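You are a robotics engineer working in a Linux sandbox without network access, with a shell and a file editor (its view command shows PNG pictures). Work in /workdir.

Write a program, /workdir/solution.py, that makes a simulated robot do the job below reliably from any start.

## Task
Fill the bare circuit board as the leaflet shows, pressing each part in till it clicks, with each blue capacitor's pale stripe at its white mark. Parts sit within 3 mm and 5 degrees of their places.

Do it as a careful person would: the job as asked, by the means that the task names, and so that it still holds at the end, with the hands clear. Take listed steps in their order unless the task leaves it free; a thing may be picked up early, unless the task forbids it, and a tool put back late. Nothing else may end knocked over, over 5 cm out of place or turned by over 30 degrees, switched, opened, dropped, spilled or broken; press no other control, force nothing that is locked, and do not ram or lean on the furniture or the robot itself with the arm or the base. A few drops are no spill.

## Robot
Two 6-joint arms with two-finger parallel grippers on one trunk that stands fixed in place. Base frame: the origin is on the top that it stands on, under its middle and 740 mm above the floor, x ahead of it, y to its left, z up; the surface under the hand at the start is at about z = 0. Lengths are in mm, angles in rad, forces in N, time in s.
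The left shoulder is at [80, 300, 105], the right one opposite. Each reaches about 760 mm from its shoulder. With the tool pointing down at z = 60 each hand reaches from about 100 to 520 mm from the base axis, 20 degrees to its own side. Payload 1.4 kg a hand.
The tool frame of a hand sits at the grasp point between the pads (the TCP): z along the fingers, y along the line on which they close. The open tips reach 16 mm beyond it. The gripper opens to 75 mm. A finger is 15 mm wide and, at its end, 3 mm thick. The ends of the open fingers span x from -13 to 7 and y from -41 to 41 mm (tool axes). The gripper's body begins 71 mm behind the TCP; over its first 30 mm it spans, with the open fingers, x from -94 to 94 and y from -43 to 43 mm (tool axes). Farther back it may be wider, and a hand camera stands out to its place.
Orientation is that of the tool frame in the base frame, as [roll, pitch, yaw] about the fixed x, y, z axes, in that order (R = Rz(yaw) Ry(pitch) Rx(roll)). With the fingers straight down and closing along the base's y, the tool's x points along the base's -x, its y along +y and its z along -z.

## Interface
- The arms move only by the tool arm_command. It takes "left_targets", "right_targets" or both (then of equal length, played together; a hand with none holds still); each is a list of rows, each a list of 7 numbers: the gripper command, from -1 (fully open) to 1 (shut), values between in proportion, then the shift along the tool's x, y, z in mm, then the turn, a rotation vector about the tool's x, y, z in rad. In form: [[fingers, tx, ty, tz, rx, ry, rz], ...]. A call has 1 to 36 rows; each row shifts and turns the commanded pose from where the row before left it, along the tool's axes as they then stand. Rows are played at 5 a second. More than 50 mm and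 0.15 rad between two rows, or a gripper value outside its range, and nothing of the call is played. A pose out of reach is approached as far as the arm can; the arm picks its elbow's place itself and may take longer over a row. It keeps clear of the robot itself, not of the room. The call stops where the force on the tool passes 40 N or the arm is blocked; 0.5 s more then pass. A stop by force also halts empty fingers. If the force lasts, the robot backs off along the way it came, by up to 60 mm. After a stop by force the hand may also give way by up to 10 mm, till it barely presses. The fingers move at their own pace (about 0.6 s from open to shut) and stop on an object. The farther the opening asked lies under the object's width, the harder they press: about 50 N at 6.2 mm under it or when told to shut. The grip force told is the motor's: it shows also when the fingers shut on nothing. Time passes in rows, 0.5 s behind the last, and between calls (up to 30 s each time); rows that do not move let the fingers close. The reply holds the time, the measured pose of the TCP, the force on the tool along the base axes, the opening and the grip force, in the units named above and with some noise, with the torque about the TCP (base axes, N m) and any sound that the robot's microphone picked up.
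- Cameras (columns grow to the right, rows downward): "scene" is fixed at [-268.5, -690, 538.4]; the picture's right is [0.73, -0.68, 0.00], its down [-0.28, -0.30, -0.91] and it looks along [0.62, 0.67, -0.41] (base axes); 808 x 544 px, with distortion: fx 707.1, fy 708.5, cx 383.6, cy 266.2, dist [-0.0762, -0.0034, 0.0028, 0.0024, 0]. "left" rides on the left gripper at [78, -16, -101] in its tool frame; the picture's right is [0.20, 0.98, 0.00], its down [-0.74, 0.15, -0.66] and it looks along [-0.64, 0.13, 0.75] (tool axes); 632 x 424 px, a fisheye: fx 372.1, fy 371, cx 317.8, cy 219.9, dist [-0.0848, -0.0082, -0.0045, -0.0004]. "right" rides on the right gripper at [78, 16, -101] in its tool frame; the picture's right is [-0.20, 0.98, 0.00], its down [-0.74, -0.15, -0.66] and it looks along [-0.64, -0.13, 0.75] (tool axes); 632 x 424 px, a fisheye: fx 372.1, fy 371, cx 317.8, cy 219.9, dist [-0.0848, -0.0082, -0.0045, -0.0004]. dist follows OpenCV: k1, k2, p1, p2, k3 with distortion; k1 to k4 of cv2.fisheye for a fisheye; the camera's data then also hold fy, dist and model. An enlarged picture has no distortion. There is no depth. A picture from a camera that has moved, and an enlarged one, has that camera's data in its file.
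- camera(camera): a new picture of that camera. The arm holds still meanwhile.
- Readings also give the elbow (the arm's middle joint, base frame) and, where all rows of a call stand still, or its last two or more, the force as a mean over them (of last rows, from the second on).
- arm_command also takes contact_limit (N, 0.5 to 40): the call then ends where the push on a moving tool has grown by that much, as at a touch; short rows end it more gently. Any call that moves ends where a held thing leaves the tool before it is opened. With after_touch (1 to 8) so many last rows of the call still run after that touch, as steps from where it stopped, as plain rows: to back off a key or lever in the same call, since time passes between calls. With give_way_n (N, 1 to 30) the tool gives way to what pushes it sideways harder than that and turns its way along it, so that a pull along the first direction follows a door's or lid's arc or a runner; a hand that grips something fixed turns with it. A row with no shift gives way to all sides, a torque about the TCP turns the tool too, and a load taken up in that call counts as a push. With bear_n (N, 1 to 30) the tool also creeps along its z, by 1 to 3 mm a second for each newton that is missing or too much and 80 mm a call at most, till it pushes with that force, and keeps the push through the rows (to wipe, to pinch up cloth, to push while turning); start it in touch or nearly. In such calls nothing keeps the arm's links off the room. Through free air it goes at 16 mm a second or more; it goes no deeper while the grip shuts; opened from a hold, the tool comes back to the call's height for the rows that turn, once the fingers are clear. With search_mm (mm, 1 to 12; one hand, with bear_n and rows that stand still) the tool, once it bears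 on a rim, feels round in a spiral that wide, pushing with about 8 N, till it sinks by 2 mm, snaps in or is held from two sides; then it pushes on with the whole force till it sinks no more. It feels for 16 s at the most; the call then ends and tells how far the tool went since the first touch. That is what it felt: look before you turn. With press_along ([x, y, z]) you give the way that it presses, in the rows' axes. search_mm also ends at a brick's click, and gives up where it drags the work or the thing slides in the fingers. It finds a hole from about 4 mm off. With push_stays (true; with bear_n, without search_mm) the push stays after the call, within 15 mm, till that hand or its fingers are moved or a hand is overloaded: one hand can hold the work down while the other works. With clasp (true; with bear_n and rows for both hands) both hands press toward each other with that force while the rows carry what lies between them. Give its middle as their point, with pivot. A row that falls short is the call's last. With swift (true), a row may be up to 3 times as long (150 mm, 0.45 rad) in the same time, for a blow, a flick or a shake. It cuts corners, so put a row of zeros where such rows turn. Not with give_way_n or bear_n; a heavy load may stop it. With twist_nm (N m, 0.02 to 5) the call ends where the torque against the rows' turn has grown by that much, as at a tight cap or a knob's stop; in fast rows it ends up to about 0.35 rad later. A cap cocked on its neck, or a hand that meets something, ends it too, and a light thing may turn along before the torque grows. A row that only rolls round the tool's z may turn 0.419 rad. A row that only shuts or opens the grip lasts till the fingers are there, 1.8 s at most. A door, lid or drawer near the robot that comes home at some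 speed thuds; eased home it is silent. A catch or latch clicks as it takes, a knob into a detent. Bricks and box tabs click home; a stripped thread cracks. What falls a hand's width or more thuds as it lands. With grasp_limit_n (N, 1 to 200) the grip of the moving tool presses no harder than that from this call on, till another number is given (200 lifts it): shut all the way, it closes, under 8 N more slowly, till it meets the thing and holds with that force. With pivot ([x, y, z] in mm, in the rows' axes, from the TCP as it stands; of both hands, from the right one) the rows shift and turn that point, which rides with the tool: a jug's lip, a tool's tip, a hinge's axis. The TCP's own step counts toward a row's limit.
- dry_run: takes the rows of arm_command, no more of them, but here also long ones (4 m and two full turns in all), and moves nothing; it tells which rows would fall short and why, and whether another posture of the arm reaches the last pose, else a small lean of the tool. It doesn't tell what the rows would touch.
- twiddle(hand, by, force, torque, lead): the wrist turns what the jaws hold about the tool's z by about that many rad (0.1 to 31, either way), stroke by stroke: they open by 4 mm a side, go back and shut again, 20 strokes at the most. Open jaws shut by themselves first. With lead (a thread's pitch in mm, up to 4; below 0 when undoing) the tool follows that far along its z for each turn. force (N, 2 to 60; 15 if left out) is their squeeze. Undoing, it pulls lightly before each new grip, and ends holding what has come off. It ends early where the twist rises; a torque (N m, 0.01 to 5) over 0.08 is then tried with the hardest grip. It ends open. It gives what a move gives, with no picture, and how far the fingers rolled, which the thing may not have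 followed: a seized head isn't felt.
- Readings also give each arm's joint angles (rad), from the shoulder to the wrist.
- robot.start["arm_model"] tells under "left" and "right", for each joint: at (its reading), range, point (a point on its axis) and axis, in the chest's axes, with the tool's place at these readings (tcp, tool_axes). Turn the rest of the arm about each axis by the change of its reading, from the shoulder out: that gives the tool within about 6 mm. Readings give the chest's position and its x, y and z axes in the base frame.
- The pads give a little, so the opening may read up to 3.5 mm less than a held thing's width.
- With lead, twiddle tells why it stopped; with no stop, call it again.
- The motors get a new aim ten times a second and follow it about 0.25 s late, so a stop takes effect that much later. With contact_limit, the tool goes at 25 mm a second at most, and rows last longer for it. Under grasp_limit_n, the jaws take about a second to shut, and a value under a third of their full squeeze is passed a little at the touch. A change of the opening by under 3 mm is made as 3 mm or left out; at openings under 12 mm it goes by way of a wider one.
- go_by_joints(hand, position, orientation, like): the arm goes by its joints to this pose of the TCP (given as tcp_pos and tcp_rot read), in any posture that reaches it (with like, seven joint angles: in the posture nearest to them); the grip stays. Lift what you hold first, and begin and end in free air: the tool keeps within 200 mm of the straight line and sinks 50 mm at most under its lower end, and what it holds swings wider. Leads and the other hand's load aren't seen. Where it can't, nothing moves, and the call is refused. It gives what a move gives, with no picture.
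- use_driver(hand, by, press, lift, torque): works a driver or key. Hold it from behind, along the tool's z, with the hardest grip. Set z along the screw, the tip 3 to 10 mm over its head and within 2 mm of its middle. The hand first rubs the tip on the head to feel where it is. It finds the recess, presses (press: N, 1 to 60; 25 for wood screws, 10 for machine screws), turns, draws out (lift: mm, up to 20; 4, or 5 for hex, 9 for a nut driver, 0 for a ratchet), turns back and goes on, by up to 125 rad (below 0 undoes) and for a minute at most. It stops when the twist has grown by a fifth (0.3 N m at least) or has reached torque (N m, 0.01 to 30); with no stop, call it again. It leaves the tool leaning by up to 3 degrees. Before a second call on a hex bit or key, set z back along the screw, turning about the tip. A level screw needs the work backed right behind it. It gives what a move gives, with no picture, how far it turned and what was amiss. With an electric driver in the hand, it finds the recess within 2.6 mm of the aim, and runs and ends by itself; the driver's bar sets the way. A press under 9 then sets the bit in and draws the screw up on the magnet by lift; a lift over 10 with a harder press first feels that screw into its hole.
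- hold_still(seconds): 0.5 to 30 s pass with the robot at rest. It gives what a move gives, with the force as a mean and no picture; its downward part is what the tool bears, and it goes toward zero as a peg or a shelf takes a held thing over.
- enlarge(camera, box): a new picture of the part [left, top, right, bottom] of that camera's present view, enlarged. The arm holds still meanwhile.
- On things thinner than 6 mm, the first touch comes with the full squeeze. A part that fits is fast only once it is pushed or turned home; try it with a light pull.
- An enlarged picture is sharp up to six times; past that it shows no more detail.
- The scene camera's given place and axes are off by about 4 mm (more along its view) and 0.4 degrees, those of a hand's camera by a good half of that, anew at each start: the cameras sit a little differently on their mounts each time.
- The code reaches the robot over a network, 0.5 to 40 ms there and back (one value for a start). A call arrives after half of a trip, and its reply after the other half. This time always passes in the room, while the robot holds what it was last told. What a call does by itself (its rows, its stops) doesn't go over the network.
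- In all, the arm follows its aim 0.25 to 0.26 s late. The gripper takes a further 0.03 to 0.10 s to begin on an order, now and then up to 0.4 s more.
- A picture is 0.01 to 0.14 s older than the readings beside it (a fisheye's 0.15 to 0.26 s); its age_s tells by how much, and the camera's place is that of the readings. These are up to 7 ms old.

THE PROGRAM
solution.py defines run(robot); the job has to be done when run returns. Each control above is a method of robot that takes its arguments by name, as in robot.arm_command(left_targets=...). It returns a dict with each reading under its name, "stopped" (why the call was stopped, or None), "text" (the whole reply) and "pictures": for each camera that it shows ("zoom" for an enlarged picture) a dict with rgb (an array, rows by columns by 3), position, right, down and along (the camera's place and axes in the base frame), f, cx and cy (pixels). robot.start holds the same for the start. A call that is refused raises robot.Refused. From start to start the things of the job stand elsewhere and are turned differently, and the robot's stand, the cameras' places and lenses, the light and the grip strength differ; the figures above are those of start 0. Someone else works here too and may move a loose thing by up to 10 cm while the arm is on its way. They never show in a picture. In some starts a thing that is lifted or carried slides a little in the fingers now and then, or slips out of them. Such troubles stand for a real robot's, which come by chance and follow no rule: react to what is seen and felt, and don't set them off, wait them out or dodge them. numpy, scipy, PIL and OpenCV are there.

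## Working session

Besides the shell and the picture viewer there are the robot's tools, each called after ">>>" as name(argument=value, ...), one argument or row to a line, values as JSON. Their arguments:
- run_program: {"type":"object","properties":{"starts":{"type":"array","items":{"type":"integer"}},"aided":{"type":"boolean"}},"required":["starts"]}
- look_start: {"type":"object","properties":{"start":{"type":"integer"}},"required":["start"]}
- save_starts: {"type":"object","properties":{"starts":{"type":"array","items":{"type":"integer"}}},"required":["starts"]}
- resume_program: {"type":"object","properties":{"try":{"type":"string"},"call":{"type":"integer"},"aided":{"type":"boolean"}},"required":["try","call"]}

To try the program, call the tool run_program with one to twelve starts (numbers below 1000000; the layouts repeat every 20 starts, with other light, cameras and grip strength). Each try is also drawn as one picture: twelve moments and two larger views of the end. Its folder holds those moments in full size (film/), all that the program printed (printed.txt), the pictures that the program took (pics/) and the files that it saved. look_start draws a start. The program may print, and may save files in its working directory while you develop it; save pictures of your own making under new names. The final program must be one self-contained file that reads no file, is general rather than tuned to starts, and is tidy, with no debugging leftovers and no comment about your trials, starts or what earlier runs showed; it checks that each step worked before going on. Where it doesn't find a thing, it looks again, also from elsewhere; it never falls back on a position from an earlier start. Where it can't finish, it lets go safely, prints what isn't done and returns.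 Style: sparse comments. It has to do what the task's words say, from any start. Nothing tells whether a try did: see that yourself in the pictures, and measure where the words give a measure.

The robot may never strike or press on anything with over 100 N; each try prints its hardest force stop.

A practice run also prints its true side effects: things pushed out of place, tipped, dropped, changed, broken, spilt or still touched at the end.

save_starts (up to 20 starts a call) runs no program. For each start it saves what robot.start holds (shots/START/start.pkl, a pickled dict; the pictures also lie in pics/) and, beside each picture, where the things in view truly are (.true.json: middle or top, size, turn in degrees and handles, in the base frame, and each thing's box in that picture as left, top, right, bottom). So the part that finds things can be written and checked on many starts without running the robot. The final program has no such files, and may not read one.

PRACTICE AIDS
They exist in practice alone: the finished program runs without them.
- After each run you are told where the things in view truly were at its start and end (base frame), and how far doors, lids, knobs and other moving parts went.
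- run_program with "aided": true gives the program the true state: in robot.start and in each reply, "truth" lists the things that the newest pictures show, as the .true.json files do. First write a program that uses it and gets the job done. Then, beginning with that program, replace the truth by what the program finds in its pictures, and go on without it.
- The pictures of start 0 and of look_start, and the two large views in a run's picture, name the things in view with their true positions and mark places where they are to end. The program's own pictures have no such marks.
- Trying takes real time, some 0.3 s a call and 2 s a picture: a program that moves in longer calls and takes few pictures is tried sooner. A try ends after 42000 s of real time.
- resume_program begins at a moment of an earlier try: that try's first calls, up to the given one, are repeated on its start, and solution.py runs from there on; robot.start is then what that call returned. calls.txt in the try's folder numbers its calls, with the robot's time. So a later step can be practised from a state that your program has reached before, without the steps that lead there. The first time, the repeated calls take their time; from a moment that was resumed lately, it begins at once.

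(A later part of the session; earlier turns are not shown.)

```bash
cd /workdir && cat src/i_hands.py
```

```text
# ---------------------------------------------------------------- handling a part

DETOUR = 2 * (STICTION + BACKLASH) + .005
PECK_DEPTH = 5.
PRESSES = (6, 11, 16, 21, 26, 30, 34)
FLEX = np.array([0, .8, .8, 5.5, 6, 0]) * 1e-6 * STIFFNESS


def sureness(T, lengths, angle):
    """Information on a pose, from its spreads along the axes of T."""
    out = np.eye(6) / angle ** 2
    out[:3, :3] = T[:3, :3] / np.square(lengths) @ T[:3, :3].T
    return out


def feet(kind):
    """The points of a part that have to find their places on the board."""
    return np.array([(0, y, 5.) for y in (-15, 15)]) if kind is FUSE else np.c_[kind.pins, np.full(len(kind.pins), -PIN)]


class Misfit:
    """How far a part's feet are above and beside their places, for the nearest pose that fills the same place as the goal."""

    def __init__(self, kind, T, goal):
        if kind is FUSE:
            roll = (inv(goal) @ T)[:3, :3]
            goal = goal @ about(kind.middle, [0, 0, 0, 0, np.arctan2(roll[X, Z] - roll[Z, X], roll[X, X] + roll[Z, Z]), 0])
        offsets = apply(T, feet(kind)) - apply(goal, feet(kind))
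        self.goal, self.angle = goal, angle_between(T, goal)
        self.height, self.aside = offsets[:, Z].mean(), norm(offsets[:, :2]).max()
        depth = PIN + 1.2 * (kind is FUSE) - offsets[:, Z].max()
        self.in_line = self.angle < .07 and self.aside < .8 and depth > -2.4
        self.entered = depth > .15 and self.aside < 1 or depth > 1 + (kind is FUSE) and self.aside < 2.5


class Hands(Planner):
    def zoom(self, arm, part, T, margin=12.):
        return arm.look(apply(T, part.kind.middle), part.kind.body.radius + margin)

    def track(self, part, T, views, spread, held=False):
        """The part's fit in these views, from where it should be; None if it isn't there."""
        kind, scene = part.kind, self.things(part)
        clues = [Clues(view, scene, apply(T, kind.middle)) for view in views]
        fit = follow_up(kind, T, clues, scene, spread)
        return fit if fit.edges > .3 and (held or fit.edges > .4 and fit.quality > .5) else None

    def way_out(self, arm, T, length=STAND_OFF):
        """Joint positions along the roomiest of some straight ways from a tool pose into free air."""
        scene = self.obstacles(arm)
        paths = [arm.away(T, length * unit(up * UP - (1 - up) * T[:3, Z])) for up in (1, .5, 0)]
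        paths = [np.array(path) for path in paths if len(path) > 1]
        return max(paths, key=lambda path: (arm.gap(path[1:], scene, 5) + 3).sum(), default=np.zeros((0, 6)))

    def withdraw(self, arm):
        path = self.way_out(arm, arm.tool)
        if len(path):
            arm.follow(path[1:])

    def come_down(self, arm, T):
        path = self.way_out(arm, T)
        if not len(path):
            raise Setback(f'the {arm.name} arm has no way down')
        arm.travel(path[-1], self.obstacles(arm))
        arm.follow(path[-2::-1])

    def let_go(self, arm, wider=5.):
        arm.load = None
        arm.set_opening(max(arm.width + 1 + wider, 12))

    def forget(self, part, near):
        self.loose = [other for other in self.loose if other is not part]
        self.last_seen = near * (1, 1, 0)

    def spread_fingers(self, part, grip):
        """The opening, and the shift along it, that leave each finger the most room between the part and other things."""
        gaps, tool, best = np.arange(.5, 6.1, .5), part.T @ grip.G, []
        for side in (1, -1):
            points = apply(tool, (FINGER_POINTS + np.multiply.outer(grip.width / 2 + gaps, [[0, 1, 0]])) * (1, side, 1))
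            room = clearance(self.things(part), points + 2 * UP, 0, 2.5)
            best.append(gaps[np.argmax(np.minimum(gaps, room) + .05 * gaps)])
        return min(grip.width + sum(best), OPEN), (best[0] - best[1]) / 2

    def close_on(self, arm, part, T, grip, aside=0.):
        """From the stand-off, bring the open fingers round the part at pose T and shut them."""
        goal = T @ grip.G @ shift(y=aside)
        clear = min(TIP + 3 - apply(inv(grip.G), part.kind.bulk.corners)[:, Z].min(), STAND_OFF)
        for back in (clear, 0):
            arm.glide(goal @ shift(z=-back))
            miss = arm.settle(goal @ shift(z=-back), 10 * UP)
        if miss < 2.5:
            arm.set_opening(0)
        if miss >= 2.5 or abs(arm.width + 1 - grip.width) > 2.5:
            arm.set_opening(max(arm.width + 4, grip.width + 6))
            arm.glide(goal @ shift(z=-STAND_OFF))
            raise Setback(f'the {arm.name} hand did not get hold of the {part.kind.name}')

    def note_grip(self, arm, part, T):
        part.grip = inv(arm.tool) @ T
        part.hold.G = inv(part.grip)[None]

    def take_on(self, arm, part, grip):
        self.loose = [other for other in self.loose if other is not part]
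        arm.load, arm.other.load, part.hold = part, None, grip[None]
        part.hold.cost = np.zeros(1)
        self.note_grip(arm, part, arm.tool @ inv(grip.G))

    def check_grip(self, arm):
        """See how the part sits in the fingers."""
        part = arm.load
        view = self.zoom(arm, part, arm.tool @ part.grip)
        T = arm.tool @ part.grip
        fit = self.track(part, T, [view], sureness(arm.tool, (1.2, .6, 1.2), .05), True)
        if fit:
            self.note_grip(arm, part, fit.each[0])
        return fit

    def pick(self, arm, part, grip):
        self.park(arm.other)
        arm.opening, aside = self.spread_fingers(part, grip)
        arm.travel(arm.joints_for(part.T @ grip.G @ shift(y=aside, z=-STAND_OFF)), self.obstacles(arm))
        fit = self.track(part, part.T, [self.zoom(arm, part, part.T)], sureness(np.eye(4), (2.5, 2.5, 1), .06))
        if not fit or not same_pose(part.kind, fit.each[0], part.T, 9, .2 if fit.edges > .5 else .08):
            self.forget(part, part.middle)
            raise Setback(f'the {part.kind.name} is not where it was')
        try:
            self.close_on(arm, part, fit.each[0], grip, aside)
        except Setback:
            self.mishaps.append((arm, part.T @ grip.G))
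            self.forget(part, part.middle)
            raise
        self.take_on(arm, part, grip)
        self.withdraw(arm)
        self.check_grip(arm)

    def hand_over(self, part, leg):
        giver, taker, grip = leg.giver, leg.taker, leg.second
        self.park(taker)
        giver.travel(giver.joints_for(leg.meeting @ inv(part.grip)), self.obstacles(giver))
        taker.opening = min(grip.width + 8, OPEN)
        taker.travel(taker.joints_for(giver.tool @ part.grip @ grip.G @ shift(z=-STAND_OFF)), self.obstacles(taker))
        before = part.grip
        views = [self.zoom(arm, part, giver.tool @ part.grip, 16) for arm in (taker, giver)]
        views[0].sureness = np.linalg.inv(np.linalg.inv(views[0].sureness) + np.diag(np.repeat([1.5, .008], 3) ** 2))
        fit = self.track(part, giver.tool @ part.grip, views, sureness(giver.tool, (1.2, .6, 1.2), .05), True)
        if not fit:
            raise Setback(f'the {part.kind.name} was not seen in the {giver.name} hand')
        self.note_grip(giver, part, fit.each[1])
        rooms = [hands_apart(giver, Grips(inv(held)[None], part.hold.width, *[None] * 3), taker, grip[None], 8)[0, 0]
                 for held in (before, part.grip)]
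        if not same_pose(part.kind, before, part.grip, 6, .25) or rooms[1] < min(rooms[0] - .7, 1):
            raise Setback(f'the {part.kind.name} has shifted in the fingers')
        self.close_on(taker, part, fit.each[0], grip)
        self.let_go(giver, 8)
        self.take_on(taker, part, grip)
        giver.glide(giver.tool @ shift(z=-STAND_OFF - 6))
        self.check_grip(taker)
        self.park(giver)

    def put_down(self, arm, part, goal):
        self.park(arm.other)
        T = goal @ inv(part.grip)
        self.come_down(arm, shift(z=5) @ T)
        arm.settle(shift(z=5) @ T, within=1.5)
        arm.glide(shift(z=-1.5) @ T)
        part.T = arm.tool @ part.grip
        part.T[Z, 3] = goal[Z, 3]
        self.loose.append(part)
        self.let_go(arm, 8)
        self.withdraw(arm)
        fit = self.track(part, part.T, [self.zoom(arm, part, part.T)], sureness(np.eye(4), (2.5, 2.5, .5), .08))
        if not fit or unlikely(part.kind, fit.T, self.things(part)) > 1:
            self.forget(part, part.middle)
        else:
            part.T = resting(part.kind, fit.T, self.things(part))

    def fix_of(self, arm):
        """The motion that takes the arm's camera from where it is reckoned to be to where its picture shows it."""
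        return self.sight(arm, unsure=True).T @ inv(arm.tool @ arm.lens())

    def watch(self, arm, part, goal, fixes):
        """Bring the other arm's camera to where it sees the part over its place, from across the holder's view."""
        kind, watcher = part.kind, arm.other
        centre = apply(goal, kind.middle / 2) + 6 * UP
        down, up = arm.joints_for(shift(z=[0, PIN + 15]) @ goal @ inv(part.grip))
        pressed = np.array([up, down, down + PRESSES[2] * pressing(down, apply(part.grip, feet(kind).mean(0)))])
        qs, cameras = watcher.outlooks(centre, (170, 350), (14, 55), 24000)
        eyes, own = cameras[:, :3, 3], unit((arm.tool @ arm.lens())[:3, 3] - centre)
        rays = unit(eyes - centre)
        cost = 2 * (rays @ own) ** 2 + (1 + (kind is CHOKE)) * (unit(rays[:, :2]) @ unit(own[:2])) ** 2 + norm(eyes - centre) / 400
        order = np.argsort(cost)[:4000]
        order = order[watcher.gap(qs[order], self.obstacles(watcher) + arm.bodies(up)[-3:], 18) >= 18][:900]
        order = order[watcher.body_gap(qs[order], [body for q in pressed for body in arm.bodies(q)]) > 10]
        order = [i for i in order[::len(order) // 250 + 1] if arm.body_gap(pressed, watcher.bodies(qs[i])).min() > 10]
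        scene = self.things() + arm.bodies()
        telling = kind.points[(kind.points[:, Z] < 4) | (kind is not CHOKE)]
        telling = apply(shift(z=PIN) @ goal, np.concatenate([telling[::len(telling) // 25], *[feet(kind)] * 3]))
        around = circle(kind.size[:2].max() / 2 + 8, BOARD_TOP + 1, *goal[:2, 3], 16)
        order.sort(key=lambda i: cost[i] - 3 * in_sight(scene, eyes[i], telling).mean() - in_sight(scene, eyes[i], around).mean())
        with contextlib.suppress(Setback):
            if self.visit(watcher, qs[order], 18) is not None:
                fixes[watcher] = self.fix_of(watcher)

    def dismiss(self, watcher, fixes):
        fixes.pop(watcher, None)
        with contextlib.suppress(Setback):
            self.park(watcher)

    def gauge(self, arm, part, goal, fixes):
        """The held part's fit over the board; fixes keeps what each camera's pose had to be corrected by."""
        views = []
        for each, fix in fixes.items():
            view = each.look(apply(inv(fix) @ goal, part.kind.middle / 2) + 5 * UP, part.kind.body.radius + 26)
            told, view.T = view.T, fix @ view.T
            if not self.anchor(view):
                view.sureness = view.sureness / 9
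            fixes[each] = view.T @ inv(told)
            views.append(view)
        return self.track(part, fixes[arm] @ arm.tool @ part.grip, views, sureness(arm.tool, (1.2, .8, 1.2), .05), True)

    def peck(self, arm, aim, height):
        """Rise, and come down on the aim with every joint turning the same way each time."""
        lift = arm.joints_for(shift(z=1) @ arm.tool_at(aim)) - aim
        sides = np.where(np.abs(lift) > 3e-4, np.sign(lift), (1, -1, -1, 1, 1, 1))
        top = aim + sides * np.maximum(DETOUR - 9 * np.abs(lift), 0)
        top = top + lift * (18 - arm.tool_at(top)[Z, 3] + arm.tool_at(aim)[Z, 3])
        rise = [arm.q + mm * lift for mm in (0, 4, 9, 13)] if height < PIN + 3 else []
        arm.play(rise + [top, top] + [aim + mm * lift for mm in (18, 17, 14, 11, 9, 7.2, 5.4, 4, 2.7, 1.6, .7, 0, 0)])

    def press(self, arm, part, miss, fixes, clicks):
        """Push straight down, harder and harder, till the part clicks; tells whether its pins were in their holes."""
        tool, base, trim, entered = arm.tool, arm.q, np.zeros(6), miss.entered
        foot = apply(part.grip, feet(part.kind).mean(0))
        push = pressing(base, foot)
        with contextlib.suppress(Setback):
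            for force in PRESSES:
                if force == PRESSES[2]:
                    self.dismiss(arm.other, fixes)
                aim = base + force * push + trim
                arm.play([*np.linspace(arm.aim, aim, 6)[1:], aim])
                if arm.clicks > clicks:
                    break
                flex = force * push * FLEX
                bent = arm.tool_at(arm.q - flex)
                if force == PRESSES[1] and not entered:
                    fit = self.gauge(arm, part, miss.goal, {**fixes, arm: fixes[arm] @ bent @ inv(arm.tool)})
                    entered = fit and Misfit(part.kind, fit.T, miss.goal).entered
                    if not entered:
                        break
                sunk = np.clip(apply(tool, foot) - apply(bent, foot), 0, 7)[Z]
                base = arm.joints_for(shift(z=-sunk) @ tool) + flex
                trim[3:] += .7 * (base - arm.q)[3:]
        arm.play([*np.linspace(arm.aim, arm.q + 2 * push, 8)[1:], arm.q])
        return entered

    def drive_home(self, arm, part, goal, fixes):
        """Set the part down lightly, see by how much it misses, and try again till it can be pressed in."""
        kind, clicks, pecks, forced, fit = part.kind, arm.clicks, 0, 0, None
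        aim = arm.joints_for(inv(fixes[arm]) @ shift(z=PIN + 1) @ goal @ inv(part.grip))
        self.peck(arm, aim, PIN + 9)
        while pecks < 12:
            fit = self.gauge(arm, part, goal, fixes) or forced and fit
            if not fit:
                raise Setback(f'the {kind.name} was not seen over its place')
            self.note_grip(arm, part, inv(fixes[arm]) @ fit.each[0])
            miss, landed, tool = Misfit(kind, fit.T, goal), arm.q, arm.tool
            goal = miss.goal
            if miss.entered and forced:
                if forced > 2 and miss.height < .5 or forced > 5:
                    return fit.T, miss.height < .5
                # A part that is held askew jams; let go for a moment, it settles into its holes.
                arm.set_opening(max(arm.width + 6, 12))
                arm.set_opening(0)
            scatter = .06 * max(pecks - 4, 0)
            if miss.entered or miss.in_line and not forced or arm.clicks > clicks:
                entered = self.press(arm, part, miss, fixes, clicks)
                if arm.clicks > clicks:
                    return goal, True
                if entered:
                    forced += 1
                    self.watch(arm, part, goal, fixes)
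                    continue
                scatter = .5
            if miss.angle > .4 or not len(self.holds(arm, part, goal, part.hold, True, 2)):
                raise Setback(f'the {kind.name} has shifted in the fingers')
            motion = shift(*RANDOM.normal(0, scatter, 2), miss.height) @ goal @ inv(fit.T)
            aim = aim + (arm.joints_for(motion @ tool) - landed) * (1 if pecks < 2 else .75)
            above = Misfit(kind, arm.tool_at(aim) @ inv(tool) @ fit.T, goal).height
            aim = arm.joints_for(shift(z=(PIN - PECK_DEPTH if miss.aside < 6 else PIN + 1) - above) @ arm.tool_at(aim))
            self.peck(arm, aim, miss.height)
            pecks, forced = pecks + 1, 0
        self.mishaps.append((arm, arm.tool))
        raise Setback(f'the {kind.name} did not go into its place')

    def insert(self, arm, part, leg):
        self.park(arm.other)
        self.come_down(arm, shift(z=PIN + 10) @ leg.goal @ inv(part.grip))
        fixes = {arm: self.fix_of(arm)}
        self.watch(arm, part, leg.goal, fixes)
        part.T, part.fast = self.drive_home(arm, part, leg.goal, fixes)
        part.place = leg.place
        self.seated.append(part)
        self.let_go(arm)
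        self.dismiss(arm.other, fixes)
        self.withdraw(arm)
```

```bash
cd /workdir && cat src/j_job.py && cat src/e_arm.py
```

```text
# ---------------------------------------------------------------- the job

EASES = (0, .7, 1.4)


class Job(Hands):
    def __init__(self, robot):
        super().__init__(robot)
        self.last_seen, self.in_the_way = None, None

    def begin(self):
        for arm in self.arms:
            if not arm.parked and not arm.sightings:
                arm.follow([arm.q - (0, .15, .05, 0, 0, 0)])
            arm.opening = 0
        for arm in self.arms:
            self.park(arm)
        self.survey()

    def open_places(self):
        return [place for place in LEAFLET if not any(part.place is place for part in self.seated)]

    @property
    def held(self):
        return [arm.load for arm in self.arms if arm.load]

    def look_round(self, centre, radius):
        area, views = SEARCH_AREA[self.within_reach(SEARCH_AREA) & (norm(SEARCH_AREA - centre) < radius)], []
        for arm in sorted(self.arms, key=lambda arm: arm.parked):
            mine = area[(area[:, Y] * arm.side > -30) | (radius < 150)]
            if len(mine) and (not views or radius >= 150):
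                self.park(arm.other)
                arm.opening = 0
                views += self.scan(arm, mine)
        if views:
            self.search(views, area)

    def find_again(self):
        """Look for a part that has moved or fallen, in wider and wider circles."""
        near, self.last_seen, count = self.last_seen, None, len(self.loose)
        for radius in (45, 130, 260):
            if len(self.loose) == count and self.missing():
                self.look_round(near, radius)

    def find(self, kind):
        """Look all over for a part; one that was taken for a like one is looked at anew."""
        alike = {other for _, kinds, _ in SIGNS if kind in kinds for other in kinds}
        for doubted in ((), alike):
            self.loose = [part for part in self.loose if part.kind not in doubted]
            self.look_round(np.zeros(3), np.inf)
            if any(part.kind is kind for part in self.loose):
                return
        raise Setback(f'no {kind.name} was found')

    def set_aside(self, part):
        """The next move that takes a part to a free spot."""
        for steady, ease in itertools.product((True, not self.held), EASES):
            leg = self.leg(part, self.starts(part, ease), self.rests(part, 60, steady), lambda arm: [], False, ease)
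            if leg:
                break
        else:
            self.in_the_way = None
            raise Setback(f'there is no way to set the {part.kind.name} aside')
        if self.held:
            self.in_the_way = None
            self.put_down(leg.giver, part, leg.goal)
        else:
            self.pick(leg.giver, part, leg.first)

    def neighbour(self, parts):
        """A loose part that may be keeping the hands off these."""
        gaps = {other: min(clearance([(other.kind.bulk, other.T)], apply(part.T, part.kind.points), 0, 50) for part in parts)
                for other in self.loose if other not in parts}
        return min((other for other, gap in gaps.items() if gap < 45), key=gaps.get, default=None)

    def step(self, places):
        """Do the next move towards filling one of these places, which are all for one kind of part."""
        kind = places[0][0]
        if self.last_seen is not None and not self.held:
            return self.find_again()
        strays = [part for part in self.held + self.loose if part is self.in_the_way or part.kind is not kind
                  and (part in self.held or (np.abs(part.middle[:2]) < (70, 100)).all())]
        if strays and (not self.held or strays[0] in self.held):
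            return self.set_aside(strays[0])
        parts = self.held or [part for part in self.loose if part.kind is kind]
        if not parts:
            return self.find(kind)
        for ease in EASES[len(self.held):]:
            leg, part = self.plan(parts, places, ease)
            if leg:
                break
        else:
            self.in_the_way = parts[0] if self.held else self.neighbour(parts)
            raise Setback(f'there is no way to handle the {kind.name}')
        if not self.held:
            self.pick(leg.giver, part, leg.first)
        elif leg.taker:
            self.hand_over(part, leg)
        elif leg.place:
            self.insert(leg.giver, part, leg)
        else:
            self.put_down(leg.giver, part, leg.goal)

    def recover(self):
        """Find out what each hand still holds, and bring the hands into free air."""
        for arm in sorted(self.arms, key=lambda arm: arm.load is not None):
            with contextlib.suppress(Setback):
                arm.set_opening(arm.opening)
                if arm.load and arm.width < arm.load.hold.width[0] - 6:
                    self.forget(arm.load, arm.tool[:3, 3])
                    arm.load = None
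                if not arm.load and arm.width > arm.opening + 2:
                    self.let_go(arm, 8)
                for _ in range(2):
                    if arm.gap(arm.q[None], self.obstacles(arm))[0] < 10:
                        self.withdraw(arm)
                if arm.load:
                    self.check_grip(arm)

    def attempt(self, action, *arguments):
        try:
            action(*arguments)
            return True
        except (Setback, ValueError, self.robot.Refused) as trouble:
            print(trouble)
            with contextlib.suppress(ValueError, self.robot.Refused):
                self.recover()
            return False

    def fill(self, kind):
        """Fill the open places of one kind, as long as that gets anywhere."""
        setbacks = steps = 0
        while setbacks < 9 and steps < 40 and (places := [place for place in self.open_places() if place[0] is kind]):
            done, steps = len(self.seated), steps + 1
            if not self.attempt(self.step, places):
                setbacks += 1
                if self.held and setbacks % 3 == 0:
                    self.in_the_way = self.held[0]
            if len(self.seated) > done:
                setbacks = steps = 0

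    def work(self):
        if self.surveyed or any(self.attempt(self.begin) for _ in range(3)):
            for kind in KINDS * 2:
                self.fill(kind)

    def finish(self):
        for _ in range(3):
            if self.held:
                self.attempt(self.set_aside, self.held[0])
        for arm in self.arms * 2:
            self.attempt(self.park, arm)
        for kind, x, y in self.open_places() + [part.place for part in self.seated if not part.fast]:
            print(f'Not done: the {kind.name} at ({x}, {y}) mm from the middle of the board.')


def run(robot):
    cv2.setNumThreads(1)
    job = Job(robot)
    job.work()
    job.finish()


# ---------------------------------------------------------------- the arms

OPEN = 75.
STRETCHED = .8
SAG = np.array([0, .8, -.7, 5.5, 6, 0]) * 1e-3
BACKLASH = np.array([2.3, .25, .25, .25, .5, .5]) * 1e-3
STICTION = np.array([3.5, 5, 7, 7, 4, 4]) * 1e-3
ERROR_SPREAD = np.r_[[.04] * 6, [2.5] * 3, [.005] * 3, 150, 150, 4, .01, .01, .2, [5e-4] * 3, 2e-3, 3e-3, 1e-3]
UNMODELLED = np.diag(np.repeat([.35, .0013], 3) ** 2)
ROOM = Body([lathe([(60, 0), (60, 75)], 'other', sides=10), box(60, 60, (0, 700), 'other'),
             box((780, 900), 2000, (0, 900), 'other'), box((0, 900), (580, 900), (0, 220), 'other')])


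class Setback(Exception):
    """A step did not work out; the job looks again and goes on from what it then finds."""


class Balked(Setback):
    """The robot would not go on, to keep clear of itself."""


def weight_torques(q):
    upper = q[..., 1]
    fore = upper + q[..., 2] - np.pi / 2
    hand = fore + q[..., 3] - np.pi / 2
    wrist = -(.87 + .88 * np.cos(q[..., 4])) * np.sin(hand)
    elbow = wrist + 5.4 * np.cos(fore) + 1.6 * np.sin(fore)
    return np.stack([0 * upper, elbow + 9.1 * np.sin(upper), elbow, wrist, -.6 * np.sin(q[..., 4]) * np.cos(hand), 0 * upper], -1)


def between(A, B, step=20., swing=.1):
    """Poses along the straight line from A to B, without A."""
    spin = log6(inv(A) @ B)[3:]
    count = int(max(1, np.ceil(norm(B[:3, 3] - A[:3, 3]) / step), np.ceil(norm(spin) / swing)))
    share = np.arange(1, count + 1)[:, None] / count
    poses = A @ exp6(share * np.r_[0, 0, 0, spin])
    poses[:, :3, 3] = A[:3, 3] + share * (B[:3, 3] - A[:3, 3])
    return poses


def densify(path, step=40., swing=.135):
    """Joint positions along a path, without its start, close enough together to be rows."""
    if slack(np.array(path)).min() < -.15:
        raise Setback('an arm cannot go that way')
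    out = []
    for a, b in zip(path, path[1:]):
        poses = forward(np.linspace(a, b, 13))
        count = np.ceil(12 * max(norm(np.diff(poses[:, :3, 3], axis=0)).max() / step,
                                 angle_between(poses[1:], poses[:-1]).max() / swing, 1e-3))
        out += list(np.linspace(a, b, int(count) + 1)[1:])
    return np.array(out)


def told_pose(picture):
    return pose(Rotation.from_matrix(np.array([picture[k] for k in ('right', 'down', 'along')]).T).as_matrix(), picture['position'])


def finger_pairs(opening, count=None):
    """Points on both fingers in the tool's frame, for each opening."""
    points = FINGER_POINTS[:count] + np.multiply.outer(opening, [[0, .5, 0]])
    return np.concatenate([points, points * (1, -1, 1)], -2)


class Arm:
    """One arm: its readings, its calibration against the board, its moves and its camera."""

    def __init__(self, robot, name):
        self.robot, self.name, self.side, self.other = robot, name, SIDE[name], None
        self.foot = pose(position=np.array(robot.start['chest position']) + (60, 300 * self.side, 0))
        self.base = shift(-380) @ self.foot
        self.errors, self.doubt, self.sightings = np.zeros(24), np.diag(ERROR_SPREAD ** 2), []
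        self.motors = self.q = None
        self.note(robot.start)
        self.aim, self.command, self.adrift, self.trail = self.q, forward(self.q), False, []
        self.opening, self.load, self.clicks = OPEN, None, 0
        self.home = np.array([.12 * self.side, -.05, 1.45, 1., 0, 0])
        picture = robot.start['pictures'][name]
        self.mount = inv(self.foot @ forward(self.q)) @ told_pose(picture)
        self.palm, self.palm_balls = palm(self.mount)
        self.wide, self.gain = View(picture), np.ones(3)

    def note(self, reply):
        j = self.joints = reply[self.name + '_joint angles']
        q = np.array([-self.side * j[0], j[1], j[3], j[4], self.side * (j[5] - np.pi / 2), self.side * j[6]])
        miss = reply[self.name + '_tcp_pos'] - (self.foot @ forward(q))[:3, 3]
        self.turn_motors(q + np.linalg.pinv(jacobian(q)[:3]) @ miss)
        self.width, self.force = reply[self.name + '_width'], np.array(reply[self.name + '_contact_force'])

    def turn_motors(self, motors):
        """The links trail the motors by their backlash."""
        self.motors, self.q = motors, motors if self.q is None else np.clip(self.q, motors - BACKLASH, motors + BACKLASH)

    @property
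    def parked(self):
        return np.abs(self.aim - self.home).max() < .02

    # -- where things truly are

    def true_joints(self, q, errors):
        torques = weight_torques(q)
        return q + errors[..., :6] + (SAG + errors[..., 18:]) * torques + 1.3e-3 * np.tanh(10 * torques) * (0, 0, 0, 1, 1, 0)

    @property
    def stand(self):
        return self.base @ exp6(self.errors[12:18])

    def tool_at(self, q):
        return self.stand @ forward(self.true_joints(q, self.errors))

    @property
    def tool(self):
        return self.tool_at(self.q)

    def lens(self, errors=None):
        errors = self.errors if errors is None else errors
        return pose(position=errors[..., 6:9]) @ self.mount @ exp6(errors[..., 6:12] * [0, 0, 0, 1, 1, 1])

    def joints_for(self, T):
        true = backward(inv(self.stand) @ T)
        q = true - self.errors[:6]
        for _ in range(2):
            q = q + true - self.true_joints(q, self.errors)
        return q

    def camera_slopes(self, q):
        """The camera's poses at these joint readings, and how each calibration error moves them."""
        errors = self.errors + np.vstack([np.zeros(24), np.eye(24) * 1e-5])
        cameras = self.base @ exp6(errors[:, 12:18]) @ forward(self.true_joints(q[:, None], errors)) @ self.lens(errors)
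        return cameras[:, 0], np.swapaxes(twist_at(cameras[:, :1, :3, 3], cameras[:, 1:] @ inv(cameras[:, :1])), 1, 2) / 1e-5

    def learn(self, view, information):
        """Fit the joint offsets, the stand and the camera's mount to all the camera poses seen so far."""
        self.sightings.append((view.q, view.T, information @ np.linalg.inv(np.eye(6) + UNMODELLED @ information)))
        q, seen, weights = map(np.array, zip(*self.sightings))
        trust = np.ones(len(q))
        for step in range(4):
            cameras, slopes = self.camera_slopes(q)
            miss = twist_at(cameras[:, :3, 3], seen @ inv(cameras))
            if step > 1:
                trust = 1 / (1 + np.einsum('ni,nij,nj->n', miss, weights, miss) / 25)
            weighted = np.swapaxes(slopes, 1, 2) @ weights * trust[:, None, None]
            self.doubt = np.linalg.inv((weighted @ slopes).sum(0) + np.diag(ERROR_SPREAD ** -2))
            self.errors = self.errors + self.doubt @ ((weighted @ miss[..., None]).sum(0)[:, 0] - self.errors / ERROR_SPREAD ** 2)

    # -- what the arm takes up

    def hand_bodies(self, T, opening):
        return [(FINGERS[s], T @ shift(y=s * opening / 2)) for s in (1, -1)] + [(self.palm, T)]

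    def bodies(self, q=None, opening=None):
        *links, tool = (self.stand @ T for T in link_frames(self.true_joints(self.q if q is None else q, self.errors)))
        links[0] = links[0] @ shift(-20)
        return list(zip(LINKS, links)) + self.hand_bodies(tool, self.width if opening is None else opening)

    def carried(self):
        return [(self.load.kind.body, self.tool @ self.load.grip)] if self.load else []

    def hand_balls(self, opening):
        return np.concatenate([finger_pairs(opening), self.palm_balls[:, :3]]), np.r_[np.zeros(2 * len(FINGER_POINTS)), self.palm_balls[:, 3]]

    def body_gap(self, q, scene, most=15.):
        """Room that the links have in the scene, and that the hand has from its own arm."""
        frames = link_frames(self.true_joints(q, self.errors))
        balls = np.concatenate([apply(self.stand @ T, points) for T, points in zip(frames, LINK_BALLS)], -2)
        gap = clearance(scene, balls, 52, most)
        points, radii = self.hand_balls(40)
        for body, T in zip(LINKS[:2], (frames[0] @ shift(-20), frames[1])):
            gap = np.minimum(gap, clearance([(body, np.eye(4))], apply(inv(T) @ frames[-1], points[::3]), radii[::3] + 10, most))
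        return gap

    def gap(self, q, scene, most=15., as_now=True):
        points, radii = self.hand_balls(max(self.opening, self.width) if as_now else 40)
        if self.load and as_now:
            extra = apply(self.load.grip, self.load.kind.points)
            points, radii = np.concatenate([points, extra]), np.r_[radii, np.zeros(len(extra))]
        return np.minimum(clearance(scene, apply(self.tool_at(q), points), radii, most), self.body_gap(q, scene, most))

    # -- moving

    def play(self, qs, **options):
        """Send joint positions as rows."""
        qs = densify([self.aim, *np.clip(qs, LOW + .002, HIGH - .002)], 46, .142)
        for at in range(0, len(qs), 36):
            chunk, rows, command = qs[at:at + 36], [], self.command
            for T in forward(chunk):
                # The controller rounds each row, so the next row makes up for it.
                step = log6(inv(command) @ T)
                rows.append([1 - 2 * self.opening / OPEN, *step[:3].round(1).tolist(), *step[3:].round(4).tolist()])
                command = command @ exp6(rows[-1][1:])
            reply = self.robot.arm_command(**{self.name + '_targets': rows}, **options)
            short = re.search(r'out of reach\D*(\d*)', reply['text'])
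            for q in chunk[:-1] if not (reply['stopped'] or short) else []:
                self.turn_motors(np.clip(self.motors, q - 2 * STICTION, q + 2 * STICTION))
            self.note(reply)
            self.other.note(reply)
            passed, self.aim, self.command = [self.aim, *chunk], chunk[-1], command
            self.clicks += any(word in line for line in reply['text'].splitlines() if 'heard' in line for word in ('snap', 'click'))
            if reply['stopped'] or short:
                row = 0 if reply['stopped'] else min(int(short[1] or 0), len(chunk))
                way = np.linspace(*passed[row - 1:row + 1], 20) if row else [self.motors]
                self.aim = min(way, key=lambda q: norm(q - self.motors))
                self.command, self.adrift = forward(self.aim), True
                raise (Setback(f"the {self.name} arm stopped: {reply['stopped']}") if reply['stopped'] else
                       Balked(f'the {self.name} arm could not reach'))

    def reset_command(self):
        """After a stop the commanded pose is known only roughly; this sets it outright."""
        T = self.foot @ self.command
        try:
            self.note(self.robot.go_by_joints(hand=self.name, position=T[:3, 3].tolist(), like=list(self.joints),
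                                              orientation=Rotation.from_matrix(T[:3, :3]).as_euler('xyz').tolist()))
            self.adrift = False
        except self.robot.Refused:
            pass

    def follow(self, path, step=40.):
        qs = list(densify([self.aim, *path], step))
        last = [self.aim, *qs][-2]
        self.play(qs[:-1] + [.35 * last + .65 * qs[-1], .08 * last + .92 * qs[-1], qs[-1], qs[-1]])

    def glide(self, T, step=8.):
        """Go in a straight line, with the command ahead of each joint by its friction."""
        path = self.joints_for(between(self.tool, T, step))
        if slack(path).min() < -.02:
            raise Setback(f'the {self.name} arm cannot go that way')
        self.follow(path + .8 * STICTION * np.clip((path[-1] - self.q) / .003, -1, 1))

    def away(self, T, move, pivot=np.zeros(3)):
        """Joint positions from a pose along a straight move; where the wrist runs out, the tool leans about the pivot."""
        pivot, path, least = apply(T, pivot), [], 0
        axis = unit(np.cross(pivot - self.stand[:3, 3], UP))
        leaning = about(pivot, np.outer(np.radians(np.arange(0, 45, 2)), np.r_[0, 0, 0, axis])) @ T
        for step in np.linspace(0, move, int(norm(move) / 9) + 2):
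            options = self.joints_for(pose(position=step) @ leaning[least:least + 5])
            good = np.flatnonzero(slack(options) > .02)
            if not len(good):
                break
            path.append(options[good[0]])
            least += good[0]
        return path

    def set_opening(self, opening):
        self.opening = float(np.clip(opening, 0, OPEN))
        self.play([self.aim] * 5)

    def route(self, goal, scene, margin=14.):
        """Joint positions to pass on a free way to the goal, or None."""
        ends = self.gap(np.array([self.q, goal]), scene, margin)

        def free(a, b):
            qs = densify([a, b], 14, .09)
            places = self.tool_at(qs)[:, :3, 3]
            allowed = [gap - 1 + .15 * norm(places - self.tool_at(q)[:3, 3]) for gap, q in zip(ends, (self.q, goal))]
            return (self.gap(qs, scene, margin) >= np.minimum(np.minimum(*allowed), margin - 1)).all()

        def raised(q):
            T = self.tool_at(q)
            options = [q, *self.joints_for(np.array([shift(z=50) @ T, T @ shift(z=-50)])),
                       q - (0, .15, .05, 0, 0, 0), q - (0, .35, .15, 0, 0, 0), q - (0, .6, .1, 0, 0, 0)]
            return [o for o in options if slack(o) > 0 or o is q]

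        def length(path):
            return norm(np.diff([self.q, *path], axis=0) * (1, 1, 1, .5, .4, .3)).sum()

        known = {}

        def passable(path):
            for a, b in zip([self.q, *path], path):
                key = a.tobytes() + b.tobytes()
                if key not in known:
                    known[key] = np.array_equal(a, b) or free(a, b)
                if not known[key]:
                    return False
            return True

        pairs = sorted(([a, b, goal] for a in raised(self.q) for b in raised(goal)), key=length)
        detours = (self.q + goal) / 2 + RANDOM.normal(0, 1, (200, 6)) * (.4, .4, .4, .4, .4, .6) - (0, .3, .1, 0, 0, 0)
        detours = detours[slack(detours) > .05]
        detours = detours[self.gap(detours, scene, margin) >= margin][:12]
        longer = sorted(([a, via, b, goal] for a, b, _ in pairs for via in detours), key=length)
        return next(filter(passable, pairs + [[*self.trail[-2::-1], goal]] + longer), None)

    def travel(self, goal, scene, path=None):
        for berth in (20, 40, 60):
            path = path or self.route(goal, scene) or self.route(goal, scene, 8)
            if path is None:
                break
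            try:
                self.trail = [self.q] + [q for q, before in zip(path, [None, *path]) if q is not before and q is not self.q]
                self.follow(self.trail[1:])
                return self.adrift and self.reset_command()
            except Balked:
                path = None
                scene = scene + [(body, pose(position=offset) @ T) for body, T in self.other.bodies()[2:]
                                 for offset in berth * np.vstack([np.eye(3), -np.eye(3)])]
        raise Setback(f'the {self.name} arm has no free way')

    def settle(self, T, point=np.zeros(3), within=.7):
        """Work against the joints' friction till a point of the tool is where the pose T has it."""
        goal, levers = self.joints_for(T), np.maximum(norm(jacobian(self.q, point)[:3].T), 60)
        for leeway in (1, 1, 1.2, 1.5, 1.8, 2.2, 2.6, 3):
            if norm(apply(self.tool, point) - apply(T, point)) < within * leeway and angle_between(self.tool, T) < .015 * leeway:
                break
            miss, ahead = goal - self.q, self.aim - self.q
            push = np.sign(miss) * np.maximum(np.sign(miss) * ahead, .6 * STICTION) + .8 * miss
            self.play([self.q + np.where(np.abs(miss) * levers > .5 * within * leeway, np.clip(push, -.025, .025), .7 * ahead)] * 2)
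        return norm(apply(self.tool, point) - apply(T, point))

    # -- looking

    def outlooks(self, targets, distance, elevation, count=4000):
        """Joint positions that show a target above the fingers, with the direction that each looks from."""
        around, up = RANDOM.uniform(0, 2 * np.pi, count), np.radians(RANDOM.uniform(*elevation, count))
        targets = np.atleast_2d(targets)[RANDOM.integers(len(np.atleast_2d(targets)), size=count)]
        cameras = (pose(position=targets) @ turn(Z, around) @ turn(Y, np.pi / 2 + up) @ shift(z=-RANDOM.uniform(*distance, count))
                   @ turn(Z, RANDOM.uniform(-np.pi, np.pi, count)) @ turn(Y, RANDOM.uniform(-.25, .25, count))
                   @ turn(X, -RANDOM.uniform(.28, .38, count)))
        q = self.joints_for(cameras @ inv(self.lens()))
        keep = (slack(q) > .08) & (q[:, 1] > -1) & (q[:, 2] > STRETCHED)
        return q[keep], cameras[keep]

    def look(self, point=None, radius=None):
        """A wide picture, or an enlarged one of a ball."""
        if point is None:
            picture = self.robot.camera(camera=self.name)['pictures'][self.name]
        else:
            local = apply(inv(self.tool @ self.lens()), point)
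            centre, half = self.wide.project_local(local), np.clip(self.wide.focus[0] * radius / norm(local), 40, 200)
            centre = np.clip(centre, half / 2, self.wide.size - half / 2)
            bounds = np.r_[np.maximum(centre - half, 0), np.minimum(centre + half, self.wide.size - 1)]
            picture = self.robot.enlarge(camera=self.name, box=[int(v) for v in bounds])['pictures']['zoom']
        self.turn_motors(backward(inv(self.foot) @ told_pose(picture) @ inv(self.mount)))
        view = View(picture, self.tool @ self.lens(), self.hand_bodies(inv(self.lens()), self.width)[:2] + [(RAILS, inv(self.lens()))],
                    self.bodies()[:2] + self.other.bodies())
        slopes = self.camera_slopes(self.q[None])[1][0]
        view.sureness = np.linalg.inv(slopes @ self.doubt @ slopes.T + 2 * UNMODELLED)
        view.name, view.gain, view.q = self.name, self.gain, self.q
        return view
```

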